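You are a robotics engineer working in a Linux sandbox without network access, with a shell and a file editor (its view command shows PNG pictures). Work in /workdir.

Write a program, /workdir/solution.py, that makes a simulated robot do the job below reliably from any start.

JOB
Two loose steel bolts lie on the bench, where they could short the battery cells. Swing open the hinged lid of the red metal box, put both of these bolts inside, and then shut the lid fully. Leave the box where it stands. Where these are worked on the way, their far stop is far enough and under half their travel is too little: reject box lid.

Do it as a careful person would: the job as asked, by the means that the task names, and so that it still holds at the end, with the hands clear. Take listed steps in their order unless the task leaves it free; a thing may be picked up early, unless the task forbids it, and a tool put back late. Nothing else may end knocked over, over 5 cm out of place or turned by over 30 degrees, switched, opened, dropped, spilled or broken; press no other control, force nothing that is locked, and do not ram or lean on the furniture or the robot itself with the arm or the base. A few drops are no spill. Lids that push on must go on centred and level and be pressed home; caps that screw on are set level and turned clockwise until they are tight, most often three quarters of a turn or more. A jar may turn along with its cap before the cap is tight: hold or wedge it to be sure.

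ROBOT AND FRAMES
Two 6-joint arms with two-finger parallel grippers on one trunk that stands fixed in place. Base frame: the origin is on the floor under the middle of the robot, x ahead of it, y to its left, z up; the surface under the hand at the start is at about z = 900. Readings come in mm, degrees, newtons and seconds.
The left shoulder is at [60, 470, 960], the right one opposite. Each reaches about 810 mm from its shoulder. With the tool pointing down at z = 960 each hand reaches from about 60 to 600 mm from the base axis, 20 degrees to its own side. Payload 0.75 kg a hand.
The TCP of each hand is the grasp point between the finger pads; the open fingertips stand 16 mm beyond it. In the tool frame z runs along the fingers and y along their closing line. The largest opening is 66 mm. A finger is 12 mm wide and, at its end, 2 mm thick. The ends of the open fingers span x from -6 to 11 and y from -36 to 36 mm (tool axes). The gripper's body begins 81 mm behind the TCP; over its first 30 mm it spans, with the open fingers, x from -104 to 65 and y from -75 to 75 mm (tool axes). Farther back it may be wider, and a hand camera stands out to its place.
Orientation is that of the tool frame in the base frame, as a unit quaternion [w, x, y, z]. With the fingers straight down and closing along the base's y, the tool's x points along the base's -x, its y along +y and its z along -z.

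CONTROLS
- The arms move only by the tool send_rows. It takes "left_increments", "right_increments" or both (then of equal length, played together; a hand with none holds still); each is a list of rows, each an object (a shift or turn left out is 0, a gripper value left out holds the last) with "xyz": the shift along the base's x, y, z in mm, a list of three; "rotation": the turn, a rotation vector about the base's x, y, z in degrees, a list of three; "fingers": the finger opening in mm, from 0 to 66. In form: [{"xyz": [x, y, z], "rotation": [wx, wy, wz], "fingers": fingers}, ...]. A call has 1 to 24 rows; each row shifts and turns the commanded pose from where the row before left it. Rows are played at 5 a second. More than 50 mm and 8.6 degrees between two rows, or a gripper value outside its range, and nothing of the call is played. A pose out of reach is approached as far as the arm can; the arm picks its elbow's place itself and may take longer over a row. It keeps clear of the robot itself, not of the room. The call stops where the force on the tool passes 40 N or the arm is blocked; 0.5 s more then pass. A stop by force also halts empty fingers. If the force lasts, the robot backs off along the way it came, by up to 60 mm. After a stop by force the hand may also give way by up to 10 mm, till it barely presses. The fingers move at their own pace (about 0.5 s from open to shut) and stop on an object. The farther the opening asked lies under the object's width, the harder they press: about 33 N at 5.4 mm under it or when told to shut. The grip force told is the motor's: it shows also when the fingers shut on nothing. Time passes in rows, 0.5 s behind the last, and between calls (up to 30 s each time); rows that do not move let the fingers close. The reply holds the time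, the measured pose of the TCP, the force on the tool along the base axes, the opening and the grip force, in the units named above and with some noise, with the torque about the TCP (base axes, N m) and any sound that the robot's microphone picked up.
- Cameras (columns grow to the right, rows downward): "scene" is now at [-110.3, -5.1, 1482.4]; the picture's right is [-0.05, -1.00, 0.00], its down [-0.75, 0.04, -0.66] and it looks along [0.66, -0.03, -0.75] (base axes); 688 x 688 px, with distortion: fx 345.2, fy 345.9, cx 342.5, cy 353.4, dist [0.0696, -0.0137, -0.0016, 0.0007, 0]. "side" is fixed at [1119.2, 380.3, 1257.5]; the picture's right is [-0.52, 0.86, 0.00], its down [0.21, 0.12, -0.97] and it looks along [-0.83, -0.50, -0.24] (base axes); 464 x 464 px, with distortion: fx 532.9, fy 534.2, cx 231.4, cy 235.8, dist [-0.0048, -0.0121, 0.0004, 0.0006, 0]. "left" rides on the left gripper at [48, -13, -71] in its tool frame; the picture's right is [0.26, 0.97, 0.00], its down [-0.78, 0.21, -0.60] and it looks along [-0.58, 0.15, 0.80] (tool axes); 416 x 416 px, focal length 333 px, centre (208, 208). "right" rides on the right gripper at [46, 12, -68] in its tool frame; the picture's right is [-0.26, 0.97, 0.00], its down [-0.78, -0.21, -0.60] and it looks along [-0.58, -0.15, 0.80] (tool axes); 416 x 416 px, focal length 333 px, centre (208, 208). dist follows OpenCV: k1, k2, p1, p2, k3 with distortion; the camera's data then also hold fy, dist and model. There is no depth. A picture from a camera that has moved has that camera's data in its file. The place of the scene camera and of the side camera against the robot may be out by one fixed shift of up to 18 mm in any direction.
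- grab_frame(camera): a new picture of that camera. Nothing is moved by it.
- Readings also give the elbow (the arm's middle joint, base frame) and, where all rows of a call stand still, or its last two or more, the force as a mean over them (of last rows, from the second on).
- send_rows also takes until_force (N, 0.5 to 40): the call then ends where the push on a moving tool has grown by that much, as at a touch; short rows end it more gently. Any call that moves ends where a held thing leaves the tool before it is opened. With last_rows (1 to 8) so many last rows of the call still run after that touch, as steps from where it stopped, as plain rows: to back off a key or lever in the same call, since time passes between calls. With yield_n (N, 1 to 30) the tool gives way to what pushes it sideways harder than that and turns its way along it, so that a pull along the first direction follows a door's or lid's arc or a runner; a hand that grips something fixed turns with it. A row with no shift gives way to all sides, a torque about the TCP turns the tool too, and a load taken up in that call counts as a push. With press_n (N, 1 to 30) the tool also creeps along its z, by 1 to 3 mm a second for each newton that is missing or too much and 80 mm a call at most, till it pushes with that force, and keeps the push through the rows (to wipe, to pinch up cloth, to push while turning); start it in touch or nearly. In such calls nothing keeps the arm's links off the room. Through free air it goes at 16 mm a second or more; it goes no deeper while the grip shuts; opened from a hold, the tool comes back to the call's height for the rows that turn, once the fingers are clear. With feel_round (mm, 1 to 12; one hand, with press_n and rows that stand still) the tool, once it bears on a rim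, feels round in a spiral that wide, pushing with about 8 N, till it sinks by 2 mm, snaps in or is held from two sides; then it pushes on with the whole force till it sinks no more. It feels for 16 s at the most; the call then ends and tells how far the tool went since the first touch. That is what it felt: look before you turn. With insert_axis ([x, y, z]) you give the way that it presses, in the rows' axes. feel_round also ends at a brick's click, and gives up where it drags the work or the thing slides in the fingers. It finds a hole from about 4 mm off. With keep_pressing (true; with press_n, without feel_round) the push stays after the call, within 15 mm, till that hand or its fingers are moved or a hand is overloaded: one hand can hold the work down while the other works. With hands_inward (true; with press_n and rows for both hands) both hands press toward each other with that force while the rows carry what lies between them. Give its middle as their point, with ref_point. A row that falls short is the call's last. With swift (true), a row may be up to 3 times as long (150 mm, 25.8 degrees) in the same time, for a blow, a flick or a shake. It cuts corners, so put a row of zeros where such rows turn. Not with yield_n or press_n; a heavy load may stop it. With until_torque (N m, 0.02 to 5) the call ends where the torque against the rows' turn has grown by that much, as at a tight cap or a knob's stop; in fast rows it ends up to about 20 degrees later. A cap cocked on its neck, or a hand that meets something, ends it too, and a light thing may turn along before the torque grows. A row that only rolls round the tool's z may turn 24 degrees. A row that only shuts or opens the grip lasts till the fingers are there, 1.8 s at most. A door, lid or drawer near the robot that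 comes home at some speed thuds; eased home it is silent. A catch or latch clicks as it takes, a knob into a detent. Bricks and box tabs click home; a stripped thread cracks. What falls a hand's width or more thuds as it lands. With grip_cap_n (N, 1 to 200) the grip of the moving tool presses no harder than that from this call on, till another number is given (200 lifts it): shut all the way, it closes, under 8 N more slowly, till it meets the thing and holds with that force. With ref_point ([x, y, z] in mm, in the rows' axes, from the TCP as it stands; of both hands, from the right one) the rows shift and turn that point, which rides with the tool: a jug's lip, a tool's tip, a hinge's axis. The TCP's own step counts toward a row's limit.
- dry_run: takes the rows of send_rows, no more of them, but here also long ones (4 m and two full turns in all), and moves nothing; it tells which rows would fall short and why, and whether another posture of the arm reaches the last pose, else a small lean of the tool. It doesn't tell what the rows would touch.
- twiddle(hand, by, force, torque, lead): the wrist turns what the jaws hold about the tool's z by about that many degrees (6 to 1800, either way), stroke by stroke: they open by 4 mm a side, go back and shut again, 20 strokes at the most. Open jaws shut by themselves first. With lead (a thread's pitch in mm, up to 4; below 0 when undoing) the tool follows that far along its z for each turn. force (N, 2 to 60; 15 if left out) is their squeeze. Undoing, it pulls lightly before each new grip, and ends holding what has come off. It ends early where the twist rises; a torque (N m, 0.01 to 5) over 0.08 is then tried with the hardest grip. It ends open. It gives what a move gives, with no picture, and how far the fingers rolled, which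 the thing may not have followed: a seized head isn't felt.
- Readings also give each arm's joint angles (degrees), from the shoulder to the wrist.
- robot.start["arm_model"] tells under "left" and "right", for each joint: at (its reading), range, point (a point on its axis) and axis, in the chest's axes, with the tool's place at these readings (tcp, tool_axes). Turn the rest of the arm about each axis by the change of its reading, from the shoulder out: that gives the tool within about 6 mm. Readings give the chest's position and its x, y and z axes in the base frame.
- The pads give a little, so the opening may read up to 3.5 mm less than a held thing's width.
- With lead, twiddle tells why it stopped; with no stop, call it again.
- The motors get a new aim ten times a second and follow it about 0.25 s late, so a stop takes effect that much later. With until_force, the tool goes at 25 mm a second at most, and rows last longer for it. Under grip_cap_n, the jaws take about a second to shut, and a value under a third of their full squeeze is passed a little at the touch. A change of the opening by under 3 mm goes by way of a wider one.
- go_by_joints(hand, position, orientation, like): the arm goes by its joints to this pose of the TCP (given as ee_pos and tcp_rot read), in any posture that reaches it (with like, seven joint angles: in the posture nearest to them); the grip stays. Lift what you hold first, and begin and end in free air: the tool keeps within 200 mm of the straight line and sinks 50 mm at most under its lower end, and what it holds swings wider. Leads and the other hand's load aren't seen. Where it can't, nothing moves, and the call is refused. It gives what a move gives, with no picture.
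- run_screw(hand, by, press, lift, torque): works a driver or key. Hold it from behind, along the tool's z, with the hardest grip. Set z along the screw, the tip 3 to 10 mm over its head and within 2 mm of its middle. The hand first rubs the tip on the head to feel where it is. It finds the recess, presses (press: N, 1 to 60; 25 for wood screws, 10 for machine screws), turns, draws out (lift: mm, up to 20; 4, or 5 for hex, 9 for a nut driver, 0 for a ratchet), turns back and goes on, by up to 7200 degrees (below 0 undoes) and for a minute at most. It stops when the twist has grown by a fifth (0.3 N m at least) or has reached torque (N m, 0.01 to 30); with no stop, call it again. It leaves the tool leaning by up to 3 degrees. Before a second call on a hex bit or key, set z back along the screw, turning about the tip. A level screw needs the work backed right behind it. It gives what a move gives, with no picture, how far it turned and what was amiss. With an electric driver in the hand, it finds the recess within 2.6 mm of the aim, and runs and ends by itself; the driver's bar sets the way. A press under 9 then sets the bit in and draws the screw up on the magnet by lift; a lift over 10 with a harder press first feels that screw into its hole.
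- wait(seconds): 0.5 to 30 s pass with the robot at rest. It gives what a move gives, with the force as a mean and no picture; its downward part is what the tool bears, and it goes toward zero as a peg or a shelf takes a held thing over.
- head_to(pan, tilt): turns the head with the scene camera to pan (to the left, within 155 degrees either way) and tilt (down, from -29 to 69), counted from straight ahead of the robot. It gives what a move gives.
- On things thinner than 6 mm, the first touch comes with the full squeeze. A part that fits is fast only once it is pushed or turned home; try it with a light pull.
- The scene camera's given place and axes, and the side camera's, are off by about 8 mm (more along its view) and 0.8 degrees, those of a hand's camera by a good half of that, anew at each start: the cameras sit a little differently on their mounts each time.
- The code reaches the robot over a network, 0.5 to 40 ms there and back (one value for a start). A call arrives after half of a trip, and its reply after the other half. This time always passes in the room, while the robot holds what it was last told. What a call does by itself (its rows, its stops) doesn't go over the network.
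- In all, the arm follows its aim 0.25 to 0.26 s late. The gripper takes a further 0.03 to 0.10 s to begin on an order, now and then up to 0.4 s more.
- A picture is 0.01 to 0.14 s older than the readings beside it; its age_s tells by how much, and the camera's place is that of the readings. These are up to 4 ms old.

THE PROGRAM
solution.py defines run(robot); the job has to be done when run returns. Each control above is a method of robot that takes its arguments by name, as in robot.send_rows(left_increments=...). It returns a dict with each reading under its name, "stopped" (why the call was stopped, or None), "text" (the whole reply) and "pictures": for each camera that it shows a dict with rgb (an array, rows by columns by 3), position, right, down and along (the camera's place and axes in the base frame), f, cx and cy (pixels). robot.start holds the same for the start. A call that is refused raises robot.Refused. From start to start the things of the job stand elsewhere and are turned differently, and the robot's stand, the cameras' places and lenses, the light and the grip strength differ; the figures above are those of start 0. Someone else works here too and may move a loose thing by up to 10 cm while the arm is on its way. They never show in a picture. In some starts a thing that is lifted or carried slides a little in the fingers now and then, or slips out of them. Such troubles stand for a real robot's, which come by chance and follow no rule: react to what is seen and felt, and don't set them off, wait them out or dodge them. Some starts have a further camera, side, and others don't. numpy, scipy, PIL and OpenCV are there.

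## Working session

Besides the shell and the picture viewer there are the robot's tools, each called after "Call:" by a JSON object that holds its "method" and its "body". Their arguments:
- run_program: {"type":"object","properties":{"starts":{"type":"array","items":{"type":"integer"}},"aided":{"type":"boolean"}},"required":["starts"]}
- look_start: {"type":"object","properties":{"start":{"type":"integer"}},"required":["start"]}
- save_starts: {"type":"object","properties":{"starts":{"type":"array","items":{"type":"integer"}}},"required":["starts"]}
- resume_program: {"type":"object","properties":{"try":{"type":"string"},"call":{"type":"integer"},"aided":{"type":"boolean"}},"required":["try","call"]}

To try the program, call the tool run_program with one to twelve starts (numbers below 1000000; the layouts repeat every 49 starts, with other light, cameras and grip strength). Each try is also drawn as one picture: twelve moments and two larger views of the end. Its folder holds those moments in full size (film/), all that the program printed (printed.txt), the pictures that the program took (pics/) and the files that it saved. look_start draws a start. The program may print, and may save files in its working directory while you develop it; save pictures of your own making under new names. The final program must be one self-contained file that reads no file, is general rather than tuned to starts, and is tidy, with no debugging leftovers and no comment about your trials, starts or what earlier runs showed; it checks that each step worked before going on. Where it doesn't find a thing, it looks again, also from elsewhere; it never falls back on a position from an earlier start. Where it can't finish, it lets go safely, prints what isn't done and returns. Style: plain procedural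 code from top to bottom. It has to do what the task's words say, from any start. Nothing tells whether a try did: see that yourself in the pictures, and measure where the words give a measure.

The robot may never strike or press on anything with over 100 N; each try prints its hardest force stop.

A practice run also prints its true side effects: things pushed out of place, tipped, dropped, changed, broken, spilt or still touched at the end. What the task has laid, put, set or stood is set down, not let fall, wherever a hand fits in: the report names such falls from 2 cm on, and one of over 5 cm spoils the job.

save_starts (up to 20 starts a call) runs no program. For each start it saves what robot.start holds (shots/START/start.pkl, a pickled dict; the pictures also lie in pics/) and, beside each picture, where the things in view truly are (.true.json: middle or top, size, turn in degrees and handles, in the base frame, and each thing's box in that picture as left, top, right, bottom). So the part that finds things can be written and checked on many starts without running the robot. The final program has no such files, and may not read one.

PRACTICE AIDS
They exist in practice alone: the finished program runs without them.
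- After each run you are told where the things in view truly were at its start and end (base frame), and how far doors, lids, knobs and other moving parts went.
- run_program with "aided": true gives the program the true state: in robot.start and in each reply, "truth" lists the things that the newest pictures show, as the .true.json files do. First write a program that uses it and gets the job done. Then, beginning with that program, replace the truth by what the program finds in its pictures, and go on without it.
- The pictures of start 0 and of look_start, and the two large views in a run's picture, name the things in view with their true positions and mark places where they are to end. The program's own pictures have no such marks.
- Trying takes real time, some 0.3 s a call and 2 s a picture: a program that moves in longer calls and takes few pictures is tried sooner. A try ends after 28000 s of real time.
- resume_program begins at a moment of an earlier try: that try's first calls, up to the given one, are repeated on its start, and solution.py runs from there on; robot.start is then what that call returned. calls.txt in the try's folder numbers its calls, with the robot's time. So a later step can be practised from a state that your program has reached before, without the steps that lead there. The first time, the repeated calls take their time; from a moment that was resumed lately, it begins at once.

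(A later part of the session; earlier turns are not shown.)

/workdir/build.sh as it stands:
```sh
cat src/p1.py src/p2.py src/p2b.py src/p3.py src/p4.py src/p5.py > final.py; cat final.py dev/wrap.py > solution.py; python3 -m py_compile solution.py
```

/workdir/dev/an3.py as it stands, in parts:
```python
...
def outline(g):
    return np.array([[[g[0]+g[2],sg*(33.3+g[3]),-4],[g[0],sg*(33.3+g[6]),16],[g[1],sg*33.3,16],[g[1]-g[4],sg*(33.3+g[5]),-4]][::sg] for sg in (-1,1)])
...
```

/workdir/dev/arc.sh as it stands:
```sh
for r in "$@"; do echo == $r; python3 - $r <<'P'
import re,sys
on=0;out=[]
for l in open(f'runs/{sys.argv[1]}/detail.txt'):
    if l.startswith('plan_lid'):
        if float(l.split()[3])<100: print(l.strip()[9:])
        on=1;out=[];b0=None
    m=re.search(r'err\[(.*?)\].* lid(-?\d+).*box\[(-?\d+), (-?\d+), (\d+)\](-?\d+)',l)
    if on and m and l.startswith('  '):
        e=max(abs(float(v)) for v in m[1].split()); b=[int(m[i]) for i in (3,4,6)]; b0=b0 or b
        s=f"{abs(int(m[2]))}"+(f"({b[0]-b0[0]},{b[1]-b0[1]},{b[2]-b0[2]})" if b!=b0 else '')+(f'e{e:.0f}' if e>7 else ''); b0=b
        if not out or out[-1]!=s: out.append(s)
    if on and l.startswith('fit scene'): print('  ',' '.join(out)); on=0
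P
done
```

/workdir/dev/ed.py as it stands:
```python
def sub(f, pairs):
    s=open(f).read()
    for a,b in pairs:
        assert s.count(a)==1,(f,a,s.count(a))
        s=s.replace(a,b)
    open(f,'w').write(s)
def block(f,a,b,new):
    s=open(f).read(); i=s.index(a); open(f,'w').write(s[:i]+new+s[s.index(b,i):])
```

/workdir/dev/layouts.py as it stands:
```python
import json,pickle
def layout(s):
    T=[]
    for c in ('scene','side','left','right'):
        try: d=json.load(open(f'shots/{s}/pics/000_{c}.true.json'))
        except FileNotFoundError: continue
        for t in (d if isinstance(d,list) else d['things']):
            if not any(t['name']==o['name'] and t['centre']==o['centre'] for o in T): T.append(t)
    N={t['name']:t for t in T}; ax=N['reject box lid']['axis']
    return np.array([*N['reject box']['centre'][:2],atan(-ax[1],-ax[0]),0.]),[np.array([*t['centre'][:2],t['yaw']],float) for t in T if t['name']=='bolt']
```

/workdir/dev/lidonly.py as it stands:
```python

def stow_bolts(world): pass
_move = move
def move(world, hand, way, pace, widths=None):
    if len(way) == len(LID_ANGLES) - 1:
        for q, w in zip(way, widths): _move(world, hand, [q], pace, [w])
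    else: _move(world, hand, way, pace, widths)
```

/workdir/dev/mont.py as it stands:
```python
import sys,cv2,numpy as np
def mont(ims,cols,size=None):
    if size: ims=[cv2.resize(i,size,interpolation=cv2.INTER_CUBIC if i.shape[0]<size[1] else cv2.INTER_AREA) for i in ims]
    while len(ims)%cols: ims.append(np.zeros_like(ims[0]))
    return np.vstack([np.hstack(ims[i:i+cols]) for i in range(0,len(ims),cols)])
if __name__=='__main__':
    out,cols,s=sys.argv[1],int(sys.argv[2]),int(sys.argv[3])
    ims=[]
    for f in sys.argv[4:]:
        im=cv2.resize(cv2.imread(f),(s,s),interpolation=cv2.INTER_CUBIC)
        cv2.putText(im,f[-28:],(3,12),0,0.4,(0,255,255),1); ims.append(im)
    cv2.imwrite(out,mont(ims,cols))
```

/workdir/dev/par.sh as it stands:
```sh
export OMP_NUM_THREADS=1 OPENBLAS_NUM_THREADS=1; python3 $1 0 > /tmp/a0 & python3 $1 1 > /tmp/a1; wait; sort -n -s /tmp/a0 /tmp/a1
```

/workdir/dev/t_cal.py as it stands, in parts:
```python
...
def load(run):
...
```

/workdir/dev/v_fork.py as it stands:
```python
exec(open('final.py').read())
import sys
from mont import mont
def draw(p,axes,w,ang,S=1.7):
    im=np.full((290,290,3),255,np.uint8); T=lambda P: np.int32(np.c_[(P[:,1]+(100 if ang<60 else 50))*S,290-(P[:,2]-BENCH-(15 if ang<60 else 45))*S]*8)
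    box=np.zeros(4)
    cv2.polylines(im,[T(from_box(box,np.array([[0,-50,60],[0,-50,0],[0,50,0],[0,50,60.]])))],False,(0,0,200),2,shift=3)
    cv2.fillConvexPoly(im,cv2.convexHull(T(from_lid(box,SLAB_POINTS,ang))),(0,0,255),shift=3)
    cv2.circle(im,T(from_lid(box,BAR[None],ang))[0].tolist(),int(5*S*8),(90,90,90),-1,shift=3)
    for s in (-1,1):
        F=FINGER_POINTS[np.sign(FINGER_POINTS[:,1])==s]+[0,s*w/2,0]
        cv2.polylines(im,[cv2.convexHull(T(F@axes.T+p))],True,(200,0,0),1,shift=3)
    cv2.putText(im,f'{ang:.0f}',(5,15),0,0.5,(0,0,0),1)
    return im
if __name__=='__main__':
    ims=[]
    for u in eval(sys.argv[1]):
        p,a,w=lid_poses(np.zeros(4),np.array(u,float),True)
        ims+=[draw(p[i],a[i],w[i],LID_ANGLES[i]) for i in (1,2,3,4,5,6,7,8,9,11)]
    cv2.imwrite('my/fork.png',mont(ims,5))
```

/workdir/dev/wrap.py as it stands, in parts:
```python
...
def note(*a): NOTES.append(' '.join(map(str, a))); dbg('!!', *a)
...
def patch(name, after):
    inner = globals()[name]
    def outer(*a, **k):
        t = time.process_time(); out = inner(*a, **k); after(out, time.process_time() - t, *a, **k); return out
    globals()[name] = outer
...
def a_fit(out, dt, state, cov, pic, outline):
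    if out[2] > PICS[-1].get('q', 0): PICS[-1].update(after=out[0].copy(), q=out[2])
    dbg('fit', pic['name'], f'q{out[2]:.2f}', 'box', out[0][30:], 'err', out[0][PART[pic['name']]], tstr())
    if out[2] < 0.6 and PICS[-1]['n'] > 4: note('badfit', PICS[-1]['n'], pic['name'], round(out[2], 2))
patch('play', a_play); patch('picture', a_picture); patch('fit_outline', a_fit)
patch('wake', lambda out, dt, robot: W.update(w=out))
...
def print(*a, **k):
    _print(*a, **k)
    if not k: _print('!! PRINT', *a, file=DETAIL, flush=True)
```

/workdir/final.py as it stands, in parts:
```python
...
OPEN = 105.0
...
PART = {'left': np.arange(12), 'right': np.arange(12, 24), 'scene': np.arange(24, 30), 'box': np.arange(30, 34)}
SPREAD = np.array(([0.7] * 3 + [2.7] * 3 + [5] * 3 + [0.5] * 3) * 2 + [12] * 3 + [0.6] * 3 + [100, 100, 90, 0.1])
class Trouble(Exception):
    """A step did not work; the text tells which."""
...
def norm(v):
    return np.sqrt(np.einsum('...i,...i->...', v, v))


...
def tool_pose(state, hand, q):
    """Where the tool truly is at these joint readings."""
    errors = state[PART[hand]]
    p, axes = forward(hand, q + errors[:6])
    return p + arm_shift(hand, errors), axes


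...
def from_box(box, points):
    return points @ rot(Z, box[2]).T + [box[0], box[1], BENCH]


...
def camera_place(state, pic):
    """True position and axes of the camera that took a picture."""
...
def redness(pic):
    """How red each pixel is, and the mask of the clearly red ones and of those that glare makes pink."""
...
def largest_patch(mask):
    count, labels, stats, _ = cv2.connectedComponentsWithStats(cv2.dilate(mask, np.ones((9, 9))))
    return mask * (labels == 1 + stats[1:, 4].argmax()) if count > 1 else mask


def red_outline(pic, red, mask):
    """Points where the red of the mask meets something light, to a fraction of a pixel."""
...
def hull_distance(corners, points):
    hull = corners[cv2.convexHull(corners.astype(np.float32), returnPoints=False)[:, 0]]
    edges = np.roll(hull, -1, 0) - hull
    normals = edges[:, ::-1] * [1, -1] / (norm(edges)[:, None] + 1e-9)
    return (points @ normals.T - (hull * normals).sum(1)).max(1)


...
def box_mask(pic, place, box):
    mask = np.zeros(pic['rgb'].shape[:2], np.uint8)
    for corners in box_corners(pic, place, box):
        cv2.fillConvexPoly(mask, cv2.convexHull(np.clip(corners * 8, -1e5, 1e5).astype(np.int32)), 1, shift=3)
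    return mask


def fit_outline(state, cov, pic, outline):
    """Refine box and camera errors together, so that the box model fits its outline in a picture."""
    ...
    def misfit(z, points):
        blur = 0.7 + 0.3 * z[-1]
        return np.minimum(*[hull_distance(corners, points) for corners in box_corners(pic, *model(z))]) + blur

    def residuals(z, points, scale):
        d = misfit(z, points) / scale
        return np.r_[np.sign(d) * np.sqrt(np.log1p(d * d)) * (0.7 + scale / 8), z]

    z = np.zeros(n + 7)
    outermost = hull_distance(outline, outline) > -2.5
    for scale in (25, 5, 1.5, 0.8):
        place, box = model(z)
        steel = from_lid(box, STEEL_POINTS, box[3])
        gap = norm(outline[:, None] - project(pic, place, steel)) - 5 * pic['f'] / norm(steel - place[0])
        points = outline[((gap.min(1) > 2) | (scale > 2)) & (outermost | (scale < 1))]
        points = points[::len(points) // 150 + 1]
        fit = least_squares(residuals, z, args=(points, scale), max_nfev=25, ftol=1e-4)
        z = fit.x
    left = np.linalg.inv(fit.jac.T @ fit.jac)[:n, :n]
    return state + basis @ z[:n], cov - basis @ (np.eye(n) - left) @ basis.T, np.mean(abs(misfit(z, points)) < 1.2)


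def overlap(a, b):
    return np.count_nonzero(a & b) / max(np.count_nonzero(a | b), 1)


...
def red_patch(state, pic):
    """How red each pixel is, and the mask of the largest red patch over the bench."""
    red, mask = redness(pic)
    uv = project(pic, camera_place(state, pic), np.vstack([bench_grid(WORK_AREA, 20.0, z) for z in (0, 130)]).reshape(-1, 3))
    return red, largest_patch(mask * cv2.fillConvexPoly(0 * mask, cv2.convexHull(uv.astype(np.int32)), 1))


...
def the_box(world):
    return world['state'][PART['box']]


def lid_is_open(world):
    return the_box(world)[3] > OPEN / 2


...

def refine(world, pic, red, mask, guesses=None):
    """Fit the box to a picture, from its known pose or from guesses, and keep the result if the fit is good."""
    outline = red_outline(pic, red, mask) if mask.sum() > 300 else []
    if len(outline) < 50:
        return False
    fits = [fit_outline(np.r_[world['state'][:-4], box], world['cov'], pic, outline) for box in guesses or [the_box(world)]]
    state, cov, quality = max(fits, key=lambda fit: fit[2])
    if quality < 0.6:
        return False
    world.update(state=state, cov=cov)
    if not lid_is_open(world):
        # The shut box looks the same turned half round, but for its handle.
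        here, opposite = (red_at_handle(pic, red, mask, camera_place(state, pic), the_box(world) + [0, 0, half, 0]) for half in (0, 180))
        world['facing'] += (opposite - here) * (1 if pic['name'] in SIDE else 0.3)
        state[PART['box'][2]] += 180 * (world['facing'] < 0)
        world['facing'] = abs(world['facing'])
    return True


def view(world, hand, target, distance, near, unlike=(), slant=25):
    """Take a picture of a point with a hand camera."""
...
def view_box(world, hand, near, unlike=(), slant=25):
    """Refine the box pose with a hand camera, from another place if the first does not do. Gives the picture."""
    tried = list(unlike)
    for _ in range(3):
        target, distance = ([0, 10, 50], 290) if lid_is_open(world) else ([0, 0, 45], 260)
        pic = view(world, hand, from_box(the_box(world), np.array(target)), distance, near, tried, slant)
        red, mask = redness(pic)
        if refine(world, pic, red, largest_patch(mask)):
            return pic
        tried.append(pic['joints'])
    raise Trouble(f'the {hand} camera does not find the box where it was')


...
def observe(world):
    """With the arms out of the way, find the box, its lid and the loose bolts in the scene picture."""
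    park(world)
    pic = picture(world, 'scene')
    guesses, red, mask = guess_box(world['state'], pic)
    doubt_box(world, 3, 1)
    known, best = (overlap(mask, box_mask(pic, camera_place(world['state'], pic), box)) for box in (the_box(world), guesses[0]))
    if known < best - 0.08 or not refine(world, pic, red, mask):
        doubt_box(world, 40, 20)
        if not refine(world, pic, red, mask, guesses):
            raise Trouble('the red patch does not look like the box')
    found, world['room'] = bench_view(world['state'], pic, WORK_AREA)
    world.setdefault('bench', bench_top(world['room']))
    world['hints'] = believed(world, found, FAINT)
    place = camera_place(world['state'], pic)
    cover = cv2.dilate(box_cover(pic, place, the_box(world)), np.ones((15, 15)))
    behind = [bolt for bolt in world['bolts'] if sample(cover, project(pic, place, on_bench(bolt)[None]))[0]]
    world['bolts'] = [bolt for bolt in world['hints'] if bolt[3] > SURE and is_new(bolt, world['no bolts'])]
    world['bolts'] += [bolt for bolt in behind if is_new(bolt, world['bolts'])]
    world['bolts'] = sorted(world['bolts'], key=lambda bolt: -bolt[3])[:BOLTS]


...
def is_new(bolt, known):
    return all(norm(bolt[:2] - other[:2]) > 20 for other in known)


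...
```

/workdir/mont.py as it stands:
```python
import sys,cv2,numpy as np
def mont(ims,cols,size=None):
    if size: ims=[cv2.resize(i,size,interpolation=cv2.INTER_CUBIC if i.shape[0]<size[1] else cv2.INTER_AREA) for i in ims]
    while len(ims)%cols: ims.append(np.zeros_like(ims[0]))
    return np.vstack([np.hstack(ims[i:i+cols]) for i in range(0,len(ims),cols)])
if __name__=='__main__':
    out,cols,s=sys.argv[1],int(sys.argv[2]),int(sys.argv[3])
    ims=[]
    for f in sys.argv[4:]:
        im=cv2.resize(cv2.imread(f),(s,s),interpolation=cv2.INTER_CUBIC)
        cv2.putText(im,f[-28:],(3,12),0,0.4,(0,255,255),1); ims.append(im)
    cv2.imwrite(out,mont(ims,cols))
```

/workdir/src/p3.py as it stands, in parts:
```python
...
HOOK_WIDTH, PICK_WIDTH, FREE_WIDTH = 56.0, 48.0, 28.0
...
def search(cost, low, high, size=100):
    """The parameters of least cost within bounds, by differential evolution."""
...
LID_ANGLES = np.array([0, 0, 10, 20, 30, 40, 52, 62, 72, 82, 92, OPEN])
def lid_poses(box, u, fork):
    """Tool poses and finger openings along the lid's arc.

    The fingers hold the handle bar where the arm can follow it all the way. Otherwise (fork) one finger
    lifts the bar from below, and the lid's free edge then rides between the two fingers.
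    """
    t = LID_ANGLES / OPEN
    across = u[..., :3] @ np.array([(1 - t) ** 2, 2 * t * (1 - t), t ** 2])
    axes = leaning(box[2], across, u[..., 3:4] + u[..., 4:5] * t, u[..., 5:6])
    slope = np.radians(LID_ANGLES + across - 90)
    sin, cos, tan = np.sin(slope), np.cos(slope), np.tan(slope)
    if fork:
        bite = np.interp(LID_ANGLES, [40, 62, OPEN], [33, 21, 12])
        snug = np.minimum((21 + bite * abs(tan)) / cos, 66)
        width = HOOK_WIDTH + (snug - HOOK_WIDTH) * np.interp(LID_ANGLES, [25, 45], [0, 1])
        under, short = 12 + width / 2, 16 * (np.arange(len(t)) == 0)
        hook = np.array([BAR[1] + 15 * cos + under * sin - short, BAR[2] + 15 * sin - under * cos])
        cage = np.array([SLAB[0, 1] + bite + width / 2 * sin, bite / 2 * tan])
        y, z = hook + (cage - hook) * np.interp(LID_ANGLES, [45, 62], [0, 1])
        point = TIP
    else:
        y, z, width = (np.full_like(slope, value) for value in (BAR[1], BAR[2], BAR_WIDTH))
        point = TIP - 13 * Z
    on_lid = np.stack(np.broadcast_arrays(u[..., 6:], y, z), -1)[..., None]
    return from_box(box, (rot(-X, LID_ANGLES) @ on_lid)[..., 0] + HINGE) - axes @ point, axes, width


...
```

```bash
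cd /workdir && bash dev/arc.sh 012_start{15,10,11,30,34}; echo; grep -E '^(fit|handle|!!)' runs/012_start39/detail.txt | sed -E 's/ +/ /g; s/olt\[[^]]*\]-?[0-9t]+//g' | cut -c1-210 | head -40
```

```text
== 012_start15
left True 11.6 [37.9 26.0 37.9 -16.1 -13.7 0.1 -4.0] 0.9s
   0 0(1,0,0) 8(2,0,-1) 19 28(1,0,0) 39 48 54 64 77 84 105
left True 11.8 [38.4 26.0 34.2 -14.3 -22.9 0.0 -6.0] 0.8s
   105 98 79 67 55 50 42 30 20 9 0
== 012_start10
right True 10.6 [38.3 26.0 36.2 -10.3 -16.7 -0.4 2.0] 1.0s
   0 7 18 28 40 49 55 65 79 97 105
right True 10.6 [38.9 28.5 30.9 -6.2 -24.0 -0.1 -1.9] 0.7s
   105 97 79 67 56 50 41 29 19 8 0
== 012_start11
right False 10.2 [-11.1 -37.9 -51.3 48.3 6.3 -0.3 -3.4] 1.2s
right True 11.3 [39.2 26.0 13.3 25.0 17.5 0.6 5.4] 1.0s
   0 0(0,0,-1) 0 10(0,0,1) 21 32(-1,-1,0) 42 56 65(1,0,-1) 73(1,-1,0) 83 92(1,0,0) 102(4,0,-2) 101(1,1,0) 105
right False 8.5 [-13.9 -34.5 -52.5 46.7 7.5 -0.1 -2.6] 1.2s
right True 11.8 [38.9 26.0 16.6 28.7 14.7 0.4 -0.7] 0.9s
   105 96(-1,-1,0) 85 75 66 55(1,0,0) 42 31 21 11 0
== 012_start30
right True 12.1 [38.7 30.0 46.0 2.0 2.0 0.3 2.5] 0.7s
   0 0(1,0,1) 8(2,1,0) 18 29 39 48 55 66 74 82 105
right True 12.6 [37.9 32.0 46.0 1.9 2.6 -0.5 -1.0] 0.8s
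   105 102 87 70 57 51 42 32 22 11 0(0,1,0) 0
== 012_start34
left False 34.0 [-47.5 -68.5 -63.1 -56.1 1.4 -0.4 -6.0] 2.3s
right True 16.2 [37.7 29.9 46.0 -8.5 -13.8 -0.6 -2.1] 1.0s
   0 0(2,2,0) 9(1,1,0) 18(1,1,0) 27 38 48 53 65 77 80 105
left False 34.6 [-47.8 -73.2 -63.3 -55.8 0.6 -0.9 -6.3] 2.1s
right True 18.1 [36.7 32.9 46.0 -5.0 -13.4 1.0 -6.0] 1.0s
   105 91 74 64 52 45(-1,0,0) 30(-2,-2,0) 10 0 0(-3,-4,0)e8 0(-10,-12,1)e7 0(-4,-5,0) 0
right False 1.3 [-39.1 -41.6 -37.7 3.5 -4.5 -0.1 0.5] 1.0s
   0
right False 1.3 [-39.2 -51.2 -33.7 1.6 -2.6 -0.7 1.1] 1.1s
   0
right False 1.3 [-34.1 -40.7 -35.8 8.9 -5.4 -0.4 1.9] 1.3s

fit scene q0.99 box [591.2 -93.8 -20.1 -0.0] err [-0.2 0.1 11.7 -0.4 -0.2 0.0] lid-0  box[588, -89, 930]-19 
fit scene q0.99 box [591.2 -93.7 -20.1 -0.0] err [-0.2 0.1 11.7 -0.4 -0.2 0.0] lid-0  box[588, -89, 930]-19 
fit scene q0.99 box [591.2 -93.8 -20.1 -0.0] err [-0.2 0.1 11.7 -0.4 -0.2 0.0] lid-0  box[588, -89, 930]-19 
fit scene q0.99 box [575.1 -89.2 160.3 105.0] err [-0.1 0.1 4.9 -0.1 0.2 0.0] lid-0  box[588, -89, 930]-19 
fit right q0.83 box [583.2 -87.9 160.3 105.0] err [0.1 -0.0 -0.0 0.5 -0.7 -0.1 -1.0 -0.1 0.2 -0.0 -0.0 -0.0] lid-0  box[588, -89, 930]-19 
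fit right q0.94 box [584.7 -88.2 160.1 105.0] err [0.3 0.2 -0.4 0.4 -1.7 0.3 -1.2 -0.2 -1.3 0.5 -0.3 0.0] lid-0  box[588, -89, 930]-19 
fit right q0.96 box [583.9 -88.1 160.0 105.0] err [0.3 0.3 -0.4 0.4 -1.7 0.4 -1.1 -0.3 -2.0 0.4 -0.2 0.0] lid-0  box[588, -89, 930]-19 
fit right q0.70 box [584.8 -88.9 160.1 105.0] err [0.3 0.5 -0.5 0.1 -1.7 0.2 -1.2 -0.2 -0.8 0.2 -0.3 0.0] lid-0  box[588, -89, 930]-19 
fit left q0.52 box [584.8 -85.3 160.0 105.0] err [0.2 -0.3 0.4 -0.8 5.1 5.2 -0.5 -3.5 11.4 -0.5 -0.2 -0.2] lid-0  box[588, -89, 930]-19 
!! badfit 25 left 0.52
fit left q0.63 box [582.6 -88.1 160.1 105.0] err [-0.4 0.3 0.2 2.5 3.7 2.8 1.7 -0.2 -3.1 0.0 -0.0 -0.1] lid-0  box[588, -89, 930]-19 
fit left q0.60 box [582.3 -86.4 160.1 105.0] err [-0.4 0.2 0.2 2.8 4.4 2.4 1.9 -2.0 0.7 -0.2 -0.2 -0.1] lid-0  box[588, -89, 930]-19 
fit left q0.89 box [581.4 -86.4 160.2 105.0] err [-0.3 0.3 0.4 2.8 4.1 2.7 2.3 -1.4 1.6 -0.2 -0.1 -0.1] lid-0  box[588, -89, 930]-19 
fit left q0.43 box [582.0 -87.3 160.2 105.0] err [-0.3 0.5 0.1 2.6 4.0 2.6 2.1 -0.8 0.9 -0.2 0.0 -0.1] lid-0  box[588, -89, 930]-19 
!! badfit 42 left 0.43
fit left q0.50 box [581.4 -86.4 160.2 105.0] err [-0.3 0.3 0.4 2.8 4.1 2.7 2.3 -1.4 2.6 -0.1 -0.1 -0.1] lid-0  box[588, -89, 930]-19 
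!! badfit 47 left 0.5
fit left q0.73 box [580.8 -87.0 160.4 105.0] err [-0.2 0.2 0.1 2.8 4.1 2.9 2.5 -0.4 -0.6 -0.1 -0.1 -0.1] lid-0  box[588, -89, 930]-19 
fit scene q1.00 box [580.6 -87.0 160.4 105.0] err [4.6 1.1 7.6 -0.1 0.3 0.1] lid-0  box[588, -89, 930]-19 
fit scene q1.00 box [580.6 -87.1 160.4 105.0] err [4.8 1.2 9.2 -0.1 0.4 0.1] lid-0  box[588, -89, 930]-19 
fit right q0.94 box [580.2 -87.9 160.4 105.0] err [0.5 0.5 -0.6 0.1 -1.7 0.1 -3.3 0.4 -1.2 0.2 -0.3 0.0] lid-0  box[588, -89, 930]-19 
!! PRINT Trouble: the fingers missed the handle.
fit scene q0.99 box [580.3 -87.7 160.4 105.0] err [4.8 0.8 10.4 -0.2 0.4 0.1] lid-0  box[588, -89, 930]-19 
fit right q0.95 box [580.6 -87.4 160.5 105.0] err [0.5 0.6 -0.6 0.1 -1.7 0.1 -3.4 0.5 -1.6 0.2 -0.3 0.0] lid-0  box[588, -89, 930]-19 
!! PRINT Trouble: the fingers missed the handle.
fit scene q0.99 box [580.7 -87.5 160.5 105.0] err [4.9 0.5 11.0 -0.2 0.5 0.2] lid-0  box[588, -89, 930]-19 
fit right q0.95 box [580.8 -88.0 160.5 105.0] err [0.5 0.6 -0.6 0.1 -1.8 0.0 -3.4 0.5 -1.8 0.2 -0.3 0.0] lid-0  box[588, -89, 930]-19 
!! PRINT Trouble: the fingers missed the handle.
fit scene q1.00 box [580.7 -87.8 160.5 105.0] err [5.2 0.3 11.9 -0.2 0.5 0.2] lid-0  box[588, -89, 930]-19 
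fit right q0.83 box [580.6 -88.0 160.5 105.0] err [0.5 0.6 -0.6 0.1 -1.8 0.0 -3.4 0.6 -2.0 0.2 -0.3 0.0] lid-0  box[588, -89, 930]-19 
!! PRINT Trouble: the fingers missed the handle.
!! PRINT Not done: shutting the lid.
!! PRINT NOTES badfit 25 left 0.52; badfit 42 left 0.43; badfit 47 left 0.5 cpu 75
```

```bash
cd /workdir && grep -E '^(fit|handle|!!)' runs/012_start34/detail.txt | sed -E 's/ +/ /g; s/olt\[[^]]*\]-?[0-9t]+//g; s/err \[[^]]*\]//' | cut -c1-210 | tail -32 | head -20; grep -E '^(fit|!!)' runs/012_start10/detail.txt | sed -E 's/ +/ /g; s/olt\[[^]]*\]-?[0-9t]+//g' | grep -B2 -A2 badfit | head -8; cat dev/v_fit.py
```

```text
fit left q0.88 box [579.8 -90.6 325.3 -0.1]  lid-0  box[581, -93, 930]-35 
handle 0.0
handle 0.5
fit scene q0.98 box [579.6 -90.6 325.3 -0.1]  lid-0  box[581, -93, 930]-35 
handle 0.16
handle 0.01
fit right q0.72 box [579.9 -91.2 325.2 -0.1]  lid-0  box[581, -93, 930]-35 
handle 0.0
handle 0.99
fit scene q0.98 box [582.8 -86.6 324.3 105.0]  lid105  box[585, -89, 930]-35 
fit scene q0.99 box [583.3 -86.5 324.3 105.0]  lid105  box[585, -89, 930]-35 
fit right q0.61 box [583.6 -86.9 324.2 105.0]  lid105  box[585, -89, 930]-35 
fit scene q0.98 box [563.7 -109.7 325.5 -0.0]  lid-0  box[565, -112, 930]-34 
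fit scene q0.98 box [563.8 -109.7 325.5 -0.0]  lid-0  box[565, -112, 930]-34 
fit scene q0.96 box [563.7 -109.8 325.4 -0.0]  lid-0  box[565, -112, 930]-34 
fit scene q1.00 box [563.6 -108.7 146.6 105.0]  lid-0  box[565, -112, 930]-34 
fit right q0.86 box [559.6 -112.6 145.4 122.4]  lid-0  box[565, -112, 930]-34 
!! PRINT Trouble: the lid is not shut.
fit scene q0.98 box [562.1 -109.5 146.7 -0.0]  lid-0  box[565, -112, 930]-34 
fit scene q0.98 box [562.1 -109.5 146.7 -0.0]  lid-0  box[565, -112, 930]-34 
fit left q0.98 box [576.4 -160.2 -6.4 0.0] err [0.1 -0.1 0.1 0.4 3.4 -1.6 1.0 -0.2 1.4 -0.1 0.1 0.1] lid-0  box[577, -158, 930]-7 
fit left q0.28 box [579.3 -162.2 -6.8 0.0] err [-0.0 -0.0 0.9 -0.1 4.2 -2.0 -0.6 0.2 8.8 1.1 0.7 0.1] lid-0  box[577, -158, 930]-7 
!! badfit 30 left 0.28
fit left q0.96 box [575.8 -159.6 -6.4 -0.0] err [0.2 0.0 0.2 0.5 3.2 -1.7 1.2 -0.4 2.9 -0.3 -0.2 0.1] lid-0  box[577, -158, 930]-7 
fit left q0.97 box [575.9 -159.7 -6.4 -0.0] err [0.2 0.1 0.4 0.6 3.1 -1.9 1.2 -0.4 4.0 -0.1 -0.1 0.1] lid-0  box[577, -158, 930]-7 
--
fit right q0.88 box [575.3 -158.9 -7.4 1.1] err [-0.1 0.0 0.0 0.4 -0.2 -3.4 -2.0 0.2 4.8 -0.0 -0.1 -0.1] lid-0  box[577, -158, 930]-7 
!! PRINT Both bolts are in the box and the lid is shut.
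exec(''.join(open(f).read() for f in ['src/p1.py','src/p2.py','src/p2b.py','dev/layouts.py']))
import sys
from mont import mont
ims=[]
for arg in sys.argv[1:]:
    r,n=arg.split(':'); P=pickle.load(open(f'runs/{r}/log.pkl','rb'))[1]
    p=min(P,key=lambda p:abs(p['n']-int(n))); pic=p['pic']
    im=cv2.resize(pic['rgb'][...,::-1],None,fx=3,fy=3,interpolation=cv2.INTER_CUBIC)
    for st,col in ((p['state'],(255,0,0)),(p.get('after',p['state']),(0,255,0))):
        for c in box_corners(pic,camera_place(st,pic),st[30:]):
            cv2.polylines(im,[cv2.convexHull(np.int32(c*3+1))],True,col,1)
    if pic['name']=='scene':
        u=np.int32(c.mean(0)*3); im=im[max(u[1]-250,0):u[1]+350,max(u[0]-300,0):u[0]+300]
    cv2.putText(im,f"{r}:{p['n']}",(5,25),0,0.8,(0,255,255),2)
    ims.append(im)
cv2.imwrite('my/fit.png',mont(ims,min(3,len(ims)),(500,500)))
```

```bash
cd /workdir && cat > dev/lowq.py <<'E'
import pickle,sys,glob
for r in sorted(sum((glob.glob(f'runs/{a}*/log.pkl') for a in sys.argv[2:]),[])):
    for p in pickle.load(open(r,'rb'))[1]:
        if 0<p.get('q',0)<float(sys.argv[1]): print(f"{r.split('/')[1]}:{p['n']}",p['pic']['name'],round(p['q'],2),p['by'][0])
E
python3 dev/lowq.py 0.75 011 012_start1 012_start30 012_start34
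```

```text
011_start10:20 right 0.72 survey
011_start22:168 right 0.75 shut_lid
011_start44:121 right 0.75 stow_bolts
011_start44:138 right 0.69 stow_bolts
011_start7:4 scene 0.68 attempt
011_start7:19 right 0.31 survey
012_start10:30 left 0.28 survey
012_start11:15 right 0.72 survey
012_start11:39 left 0.74 survey
012_start15:19 left 0.75 survey
012_start30:20 right 0.66 survey
012_start30:69 right 0.6 shut_lid
012_start34:41 right 0.72 open_lid
012_start34:65 right 0.61 shut_lid
```

```bash
cd /workdir && python3 dev/v_fit.py 012_start10:30 012_start30:20 012_start30:69 012_start34:65 011_start7:19 012_start39:4
```

```text
(no output)
```

View /workdir/my/fit.png

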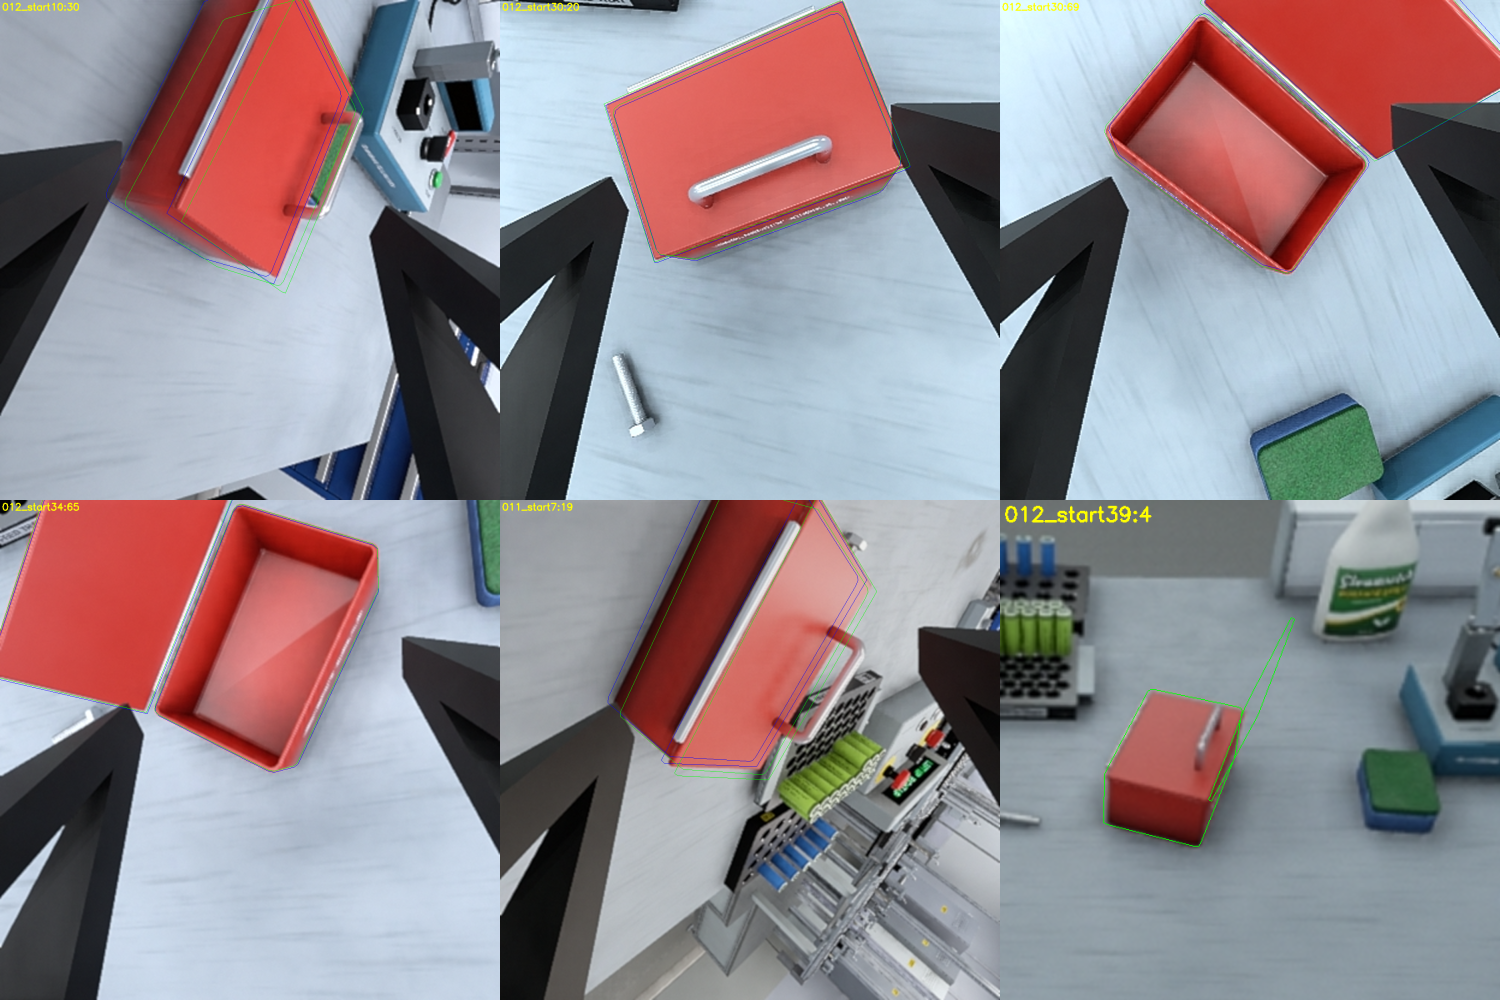

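```bash
cd /workdir && cp src/p2.py /tmp/p2_old.py && python3 - <<'E'
exec(open('dev/ed.py').read())
sub('src/p2.py',[
("""    outermost = hull_distance(outline, outline) > -2.5
""",""),
("""        points = outline[((gap.min(1) > 2) | (scale > 2)) & (outermost | (scale < 1))]
        points = points[::len(points) // 150 + 1]
""","""        points = outline[gap.min(1) >= min(2, np.median(gap.min(1)))]
        if scale > 1:
            points = points[hull_distance(points, points) > -2.5]
        points = points[::len(points) // 150 + 1]
"""),
("""    return state + basis @ z[:n], cov - basis @ (np.eye(n) - left) @ basis.T, np.mean(abs(misfit(z, points)) < 1.2)
""","""    outside = misfit(z, points)
    quality = np.average(abs(outside) < 1.2, weights=np.where(outside < -2.5, 0.4, 1))
    return state + basis @ z[:n], cov - basis @ (np.eye(n) - left) @ basis.T, quality
""")])
E
bash build.sh; cat > dev/t_refit.py <<'E'
exec(open('final.py').read())
import pickle,sys,glob
np.set_printoptions(suppress=True,linewidth=220,formatter={'float':lambda x:f'{x:.2f}'})
n=0
for r in sorted(sum((glob.glob(f'runs/{a}*/log.pkl') for a in ['011','012']),[]))[int(sys.argv[1])::2]:
    for p in pickle.load(open(r,'rb'))[1]:
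        pic=p['pic']
        if 'q' not in p or pic['name']=='scene': continue
        red,mask=redness(pic); mask=largest_patch(mask); o=red_outline(pic,red,mask); res=[]
        for lid in (p['state'][-1], 0 if p['state'][-1]>50 else OPEN):
            s,c,q=fit_outline(np.r_[p['state'][:-1],lid],p['cov'],pic,o)
            res+=[q,overlap(mask,box_mask(pic,camera_place(s,pic),s[30:]))]
            if len(res)==2: d=abs(tool_pose(s,pic['name'],pic['joints'])[0]-np.r_[s[30:32],0]-tool_pose(p['after'],pic['name'],pic['joints'])[0]+np.r_[p['after'][30:32],0]).max()
        m=res[0]+res[1]-res[2]-res[3]; n+=1
        if m<0.15 or res[0]<0.75 or p['q']<0.65 or d>2.5: print(0,f"{r.split('/')[1]}:{p['n']}",int(p['state'][-1]),round(p['q'],2),np.array(res),round(m,2),round(d,1))
print(1,n)
E
time bash dev/par.sh dev/t_refit.py
```

```text
0 011_start22:7 0 0.99 [0.99 0.95 0.99 0.92] 0.03 0.0
0 011_start22:168 104 0.75 [0.75 0.96 0.45 0.48] 0.77 0.0
0 012_start10:25 0 0.98 [0.98 0.94 0.91 0.88] 0.12 0.0
0 012_start10:30 0 0.28 [0.89 0.91 0.80 0.77] 0.23 5.0
0 012_start34:11 0 1.0 [1.00 0.93 0.96 0.88] 0.1 0.0
0 012_start34:41 0 0.72 [0.74 0.93 0.71 0.67] 0.29 0.0
0 012_start34:65 104 0.61 [0.67 0.97 0.46 0.50] 0.69 0.0
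0 012_start34:95 104 0.86 [0.90 0.82 0.99 0.94] -0.21 0.1
0 012_start34:101 105 0.94 [0.94 0.60 1.00 0.93] -0.39 0.0
0 012_start34:117 105 0.93 [0.93 0.63 1.00 0.92] -0.35 0.0
0 012_start34:131 105 0.94 [0.94 0.72 0.99 0.92] -0.24 0.0
0 011_start10:20 0 0.72 [0.72 0.92 0.65 0.52] 0.46 0.0
0 011_start14:29 0 0.97 [0.93 0.93 0.82 0.93] 0.12 0.0
0 011_start44:7 0 0.93 [0.94 0.92 0.86 0.86] 0.14 0.0
0 011_start44:11 0 0.92 [0.92 0.92 0.95 0.86] 0.03 0.0
0 011_start44:121 104 0.75 [0.75 0.95 0.67 0.62] 0.41 0.0
0 011_start44:138 104 0.69 [0.69 0.95 0.62 0.62] 0.4 0.0
0 011_start7:7 0 0.93 [0.92 0.93 0.84 0.89] 0.12 0.4
0 011_start7:19 0 0.31 [0.97 0.85 0.32 0.53] 0.97 3.0
0 011_start7:158 0 0.92 [0.92 0.93 0.89 0.85] 0.11 0.0
0 012_start30:7 0 0.95 [0.96 0.92 0.99 0.90] -0.01 0.0
0 012_start30:11 0 0.97 [0.97 0.92 0.98 0.88] 0.02 0.0
0 012_start30:20 0 0.66 [0.72 0.92 0.74 0.67] 0.23 0.0
0 012_start30:69 104 0.6 [0.60 0.94 0.66 0.54] 0.34 0.0
0 012_start39:7 105 0.83 [0.85 0.88 0.87 0.93] -0.06 0.0
0 012_start39:11 105 0.94 [0.95 0.92 0.95 0.90] 0.01 0.0
0 012_start39:15 105 0.96 [0.96 0.65 0.98 0.90] -0.27 0.0
0 012_start39:20 105 0.7 [0.81 0.79 1.00 0.87] -0.27 0.0
0 012_start39:25 105 0.52 [0.62 0.64 0.74 0.92] -0.39 10.4
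0 012_start39:30 105 0.63 [0.79 0.52 0.79 0.94] -0.43 0.0
0 012_start39:35 105 0.6 [0.75 0.61 0.74 0.92] -0.29 0.2
0 012_start39:38 105 0.89 [0.89 0.58 1.00 0.91] -0.44 0.0
0 012_start39:42 105 0.43 [0.60 0.49 0.63 0.91] -0.45 0.1
0 012_start39:47 105 0.5 [0.66 0.46 0.72 0.87] -0.48 0.0
0 012_start39:51 105 0.73 [0.83 0.68 0.81 0.90] -0.21 0.0
0 012_start39:58 105 0.94 [0.95 0.74 1.00 0.88] -0.19 0.0
0 012_start39:74 105 0.95 [0.95 0.75 1.00 0.88] -0.18 0.0
0 012_start39:89 105 0.95 [0.95 0.79 1.00 0.87] -0.13 0.0
0 012_start39:103 105 0.83 [0.87 0.89 0.90 0.87] -0.01 1.0
1 115
1 121
real	1m46.682s
user	3m6.744s
sys	0m1.147s
```

```bash
cd /workdir && python3 - <<'E'
exec(open('dev/ed.py').read())
block('src/p5.py' if 'def refine' in open('src/p5.py').read() else 'src/p4.py','def refine','    if not lid_is_open(world):','''def refine(world, pic, red, mask, guesses):
    """Fit the box to a picture from several guesses, and keep the best result if it is good."""
    outline = red_outline(pic, red, mask) if mask.sum() > 300 else []
    if len(outline) < 50:
        return False
    fits = []
    for guess in guesses:
        state, cov, quality = fit_outline(np.r_[world['state'][:-4], guess], world['cov'], pic, outline)
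        quality += overlap(mask, box_mask(pic, camera_place(state, pic), state[PART['box']]))
        _, _, turned, swung = abs(guess - the_box(world))
        if quality > 1.4:
            fits.append((quality - 0.12 * (turned > 90) - 0.12 * (swung > OPEN / 2), state, cov))
    if not fits:
        return False
    _, state, cov = max(fits, key=lambda fit: fit[0])
    world.update(state=state, cov=cov)
''')
f='src/p5.py'
sub(f,[
("""    tried = list(unlike)
    for _ in range(3):
        target, distance = ([0, 10, 50], 290) if lid_is_open(world) else ([0, 0, 45], 260)
        pic = view(world, hand, from_box(the_box(world), np.array(target)), distance, near, tried, slant)
        red, mask = redness(pic)
        if refine(world, pic, red, largest_patch(mask)):
            return pic
""","""    tried, box, was_open = list(unlike), the_box(world), lid_is_open(world)
    target, distance = ([0, 10, 50], 290) if was_open else ([0, 0, 45], 260)
    for _ in range(3):
        pic = view(world, hand, from_box(box, np.array(target)), distance, near, tried, slant)
        red, mask = redness(pic)
        if refine(world, pic, red, largest_patch(mask), [box, np.r_[box[:3], 0 if was_open else OPEN]]):
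            if lid_is_open(world) != was_open:
                raise Trouble('the lid is shut again' if was_open else 'the lid is open')
            return pic
"""),
("not refine(world, pic, red, mask):","not refine(world, pic, red, mask, [the_box(world)]):"),
])
E
bash build.sh; cat dev/layouts.py; ls shots | wc -l; cat > dev/t_obs.py <<'E'
exec(''.join(open(f).read() for f in ['final.py','dev/layouts.py']))
import pickle,sys,glob,os
np.set_printoptions(suppress=True,linewidth=220,formatter={'float':lambda x:f'{x:.1f}'})
park=lambda w:None
Q=[]; _f=fit_outline
def fit_outline(state,cov,pic,o):
    r=_f(state,cov,pic,o); m=red_patch(state,pic)[1]; Q.append(r[2]+overlap(m,box_mask(pic,camera_place(r[0],pic),r[0][30:]))); return r
for s in sorted(map(int,os.listdir('shots')))[int(sys.argv[1])::2]:
    st=pickle.load(open(f'shots/{s}/start.pkl','rb')); box,bolts=layout(s%49)
    picture=lambda w,n: dict(st['pictures']['scene'],name='scene')
    w={'state':np.zeros(34),'cov':np.diag(SPREAD**2),'facing':0.,'bolts':[],'no bolts':[]}; Q.clear()
    try: observe(w)
    except Trouble as t: print(s,t,np.round(Q,2)); continue
    d=the_box(w)-box; d[2]=(d[2]+180)%360-180
    miss=[b for b in bolts if is_new(np.array(b),w['bolts'])]; false=[b for b in w['bolts'] if all(norm(b[:2]-np.array(c)[:2])>30 for c in bolts)]
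    if max(Q)<1.65 or abs(d).max()>20 or false: print(s,d,round(max(Q),2),round(w['facing'],2),'miss',len(miss),'false',false)
E
time bash dev/par.sh dev/t_obs.py
```

```text
import json,pickle
def layout(s):
    T=[]
    for c in ('scene','side','left','right'):
        try: d=json.load(open(f'shots/{s}/pics/000_{c}.true.json'))
        except FileNotFoundError: continue
        for t in (d if isinstance(d,list) else d['things']):
            if not any(t['name']==o['name'] and t['centre']==o['centre'] for o in T): T.append(t)
    N={t['name']:t for t in T}; ax=N['reject box lid']['axis']
    return np.array([*N['reject box']['centre'][:2],atan(-ax[1],-ax[0]),0.]),[np.array([*t['centre'][:2],t['yaw']],float) for t in T if t['name']=='bolt']
49
3 [-9.1 12.8 0.0 -0.0] 1.93 0.04 miss 1 false [array([476.0, 180.0, 300.0, 0.7])]
6 [-28.6 -11.7 -0.5 -0.0] 1.94 0.3 miss 2 false []
9 [4.5 -22.3 0.2 -0.0] 1.93 0.26 miss 1 false []
10 [-3.0 -20.8 -0.2 0.0] 1.95 0.21 miss 2 false [array([479.0, 186.0, 72.0, 0.7])]
11 [3.0 -3.8 179.8 0.0] 1.93 0.12 miss 0 false []
12 [12.5 -10.8 -0.1 -0.0] 1.91 0.02 miss 1 false [array([659.0, -153.0, 222.0, 0.6])]
15 [0.2 2.1 179.4 -0.0] 1.92 0.09 miss 1 false []
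17 [7.5 1.8 -179.6 -0.0] 1.89 0.05 miss 1 false []
18 [-0.2 -5.2 179.8 -0.0] 1.85 0.08 miss 0 false []
19 [-16.7 -15.4 -0.6 -0.0] 1.95 0.26 miss 2 false [array([428.0, 159.0, 132.0, 0.9])]
20 [-13.8 -4.3 -179.8 -0.0] 1.93 0.01 miss 0 false []
21 [7.1 14.1 -179.6 -0.0] 1.94 0.03 miss 0 false []
22 [-2.8 -2.0 179.5 -0.0] 1.96 0.0 miss 0 false []
24 [-30.3 -12.2 178.3 -0.0] 1.81 0.07 miss 2 false [array([521.0, 198.0, 312.0, 0.6])]
28 [-19.4 -8.4 -179.6 -0.0] 1.96 0.05 miss 2 false []
30 [-5.5 -6.5 -179.8 -0.0] 1.94 0.08 miss 0 false []
31 [-5.2 2.7 -179.3 -0.0] 1.94 0.09 miss 1 false []
32 [-20.1 2.4 179.1 -0.0] 1.93 0.06 miss 2 false []
34 [-11.9 3.5 -178.4 -0.0] 1.75 0.01 miss 2 false []
38 [-11.7 15.9 -179.7 -0.0] 1.76 0.05 miss 1 false []
40 [-10.7 -19.4 -0.3 -0.0] 1.92 0.24 miss 2 false [array([416.0, 234.0, 336.0, 0.9])]
42 [8.9 7.6 -179.0 -0.0] 1.84 0.08 miss 1 false [array([557.0, 225.0, 120.0, 0.5])]
43 [-28.4 3.6 -179.2 -0.0] 1.94 0.07 miss 2 false [array([359.0, 114.0, 270.0, 0.8]), array([293.0, 216.0, 180.0, 0.7])]
44 [-8.3 18.1 179.5 -0.0] 1.85 0.08 miss 2 false []
real	0m59.804s
user	1m40.836s
sys	0m2.648s
```

```bash
cd /workdir && python3 - <<'E'
exec(open('dev/ed.py').read())
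sub('src/p3.py',[
("""        bite = np.interp(LID_ANGLES, [40, 62, OPEN], [33, 21, 12])
        snug = np.minimum((21 + bite * abs(tan)) / cos, 66)
        width = HOOK_WIDTH + (snug - HOOK_WIDTH) * np.interp(LID_ANGLES, [25, 45], [0, 1])
""","""        bite, slack = np.interp(LID_ANGLES, [40, 62, OPEN], [33, 21, 12]), np.interp(LID_ANGLES, [62, 92], [11, 21])
        snug = np.minimum((slack + bite * abs(tan)) / cos, 66)
        width = HOOK_WIDTH + (snug - HOOK_WIDTH) * np.interp(LID_ANGLES, [22, 43], [0, 1])
"""),
("np.interp(LID_ANGLES, [45, 62], [0, 1])","np.interp(LID_ANGLES, [50, 62], [0, 1])")])
sub('dev/wrap.py',[("    if out[2] < 0.6 and PICS[-1]['n'] > 4: note('badfit', PICS[-1]['n'], pic['name'], round(out[2], 2))\n","patch('refine', lambda out, dt, world, pic, *a: out or note('badfit', PICS[-1]['n'], pic['name']))\n")])
E
bash build.sh; python3 dev/v_fork.py "[[36.7,33,46,-5,-13,1,-6]]"; cat dev/lidonly.py >> solution.py
```

```text
(no output)
```

View /workdir/my/fork.png

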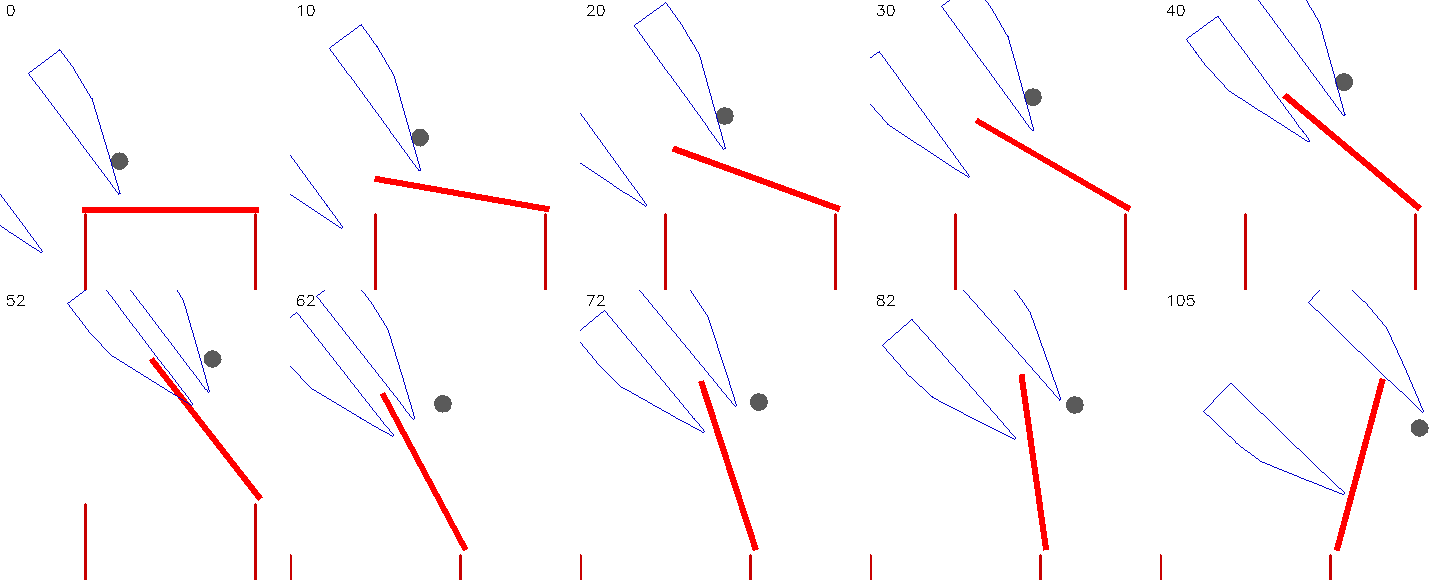

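```bash
cd /workdir && sed -i 's/\[62, 92\], \[11, 21\]/[62, 92], [13, 21]/' src/p3.py && cat > dev/pinch.py <<'E'
import re,sys,glob
for f in sorted(sum((glob.glob(f'runs/{a}*/detail.txt') for a in sys.argv[1:]),[])):
    L=open(f).read().split('\n'); out=[]
    for i,l in enumerate(L):
        if l.startswith('plan_pick') and L[i+1].startswith('  ') and any(x.startswith('bolts l') or x.startswith('bolts r') for x in L[i-2:i]):
            R=[]
            for x in L[i+1:]:
                if not x.startswith('  '): break
                m=re.search(r' n(\d+) p\[.*?\] err\[(.*?)\].* w([\d.-]+) g([\d.]+)',x); R.append((int(m[1]),float(m[2].split()[2]),float(m[3]),float(m[4])))
            k=[j for j,r in enumerate(R) if r[0]==2]
            if k: k=k[0]; out.append(f"z{R[k-1][1]:.0f}/"+'>'.join(f'{r[2]:.1f}' for r in R[k+2:k+4]))
    print(f.split('/')[1],' '.join(out))
E
python3 dev/pinch.py 010 011
```

```text
010_start16 
010_start3 
010_start41 
010_start44 
010_start45 
010_start7 
011_start0 z7/0.1 z8/8.2>8.2 z7/8.4>8.4 z5/8.3>8.3
011_start10 z6/8.8>8.8 z6/8.2>0.0 z7/8.7 z6/8.1>8.1 z8/8.3>8.3 z5/8.6>8.6
011_start11 z7/8.5>8.4 z7/8.4>8.4 z6/8.5>8.5
011_start14 z8/8.4>8.4 z8/8.3>8.3 z5/8.0 z4/8.4>8.4
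011_start15 z6/8.7>8.7 z9/8.6>8.6
011_start17 z10/8.4>8.4 z7/8.3>8.3 z8/8.4>8.4
011_start22 z6/8.4>8.0 z4/0.2 z8/8.3>8.3 z2/8.2>8.2
011_start44 z12/8.4>8.4 z8/8.4>8.4 z9/0.0 z10/8.5>8.5
011_start5 z8/7.1>7.2 z8/8.4>8.4 z4/8.4>8.4
011_start7 z9/8.4>8.4 z3/8.3>8.3 z7/8.4>8.4
```

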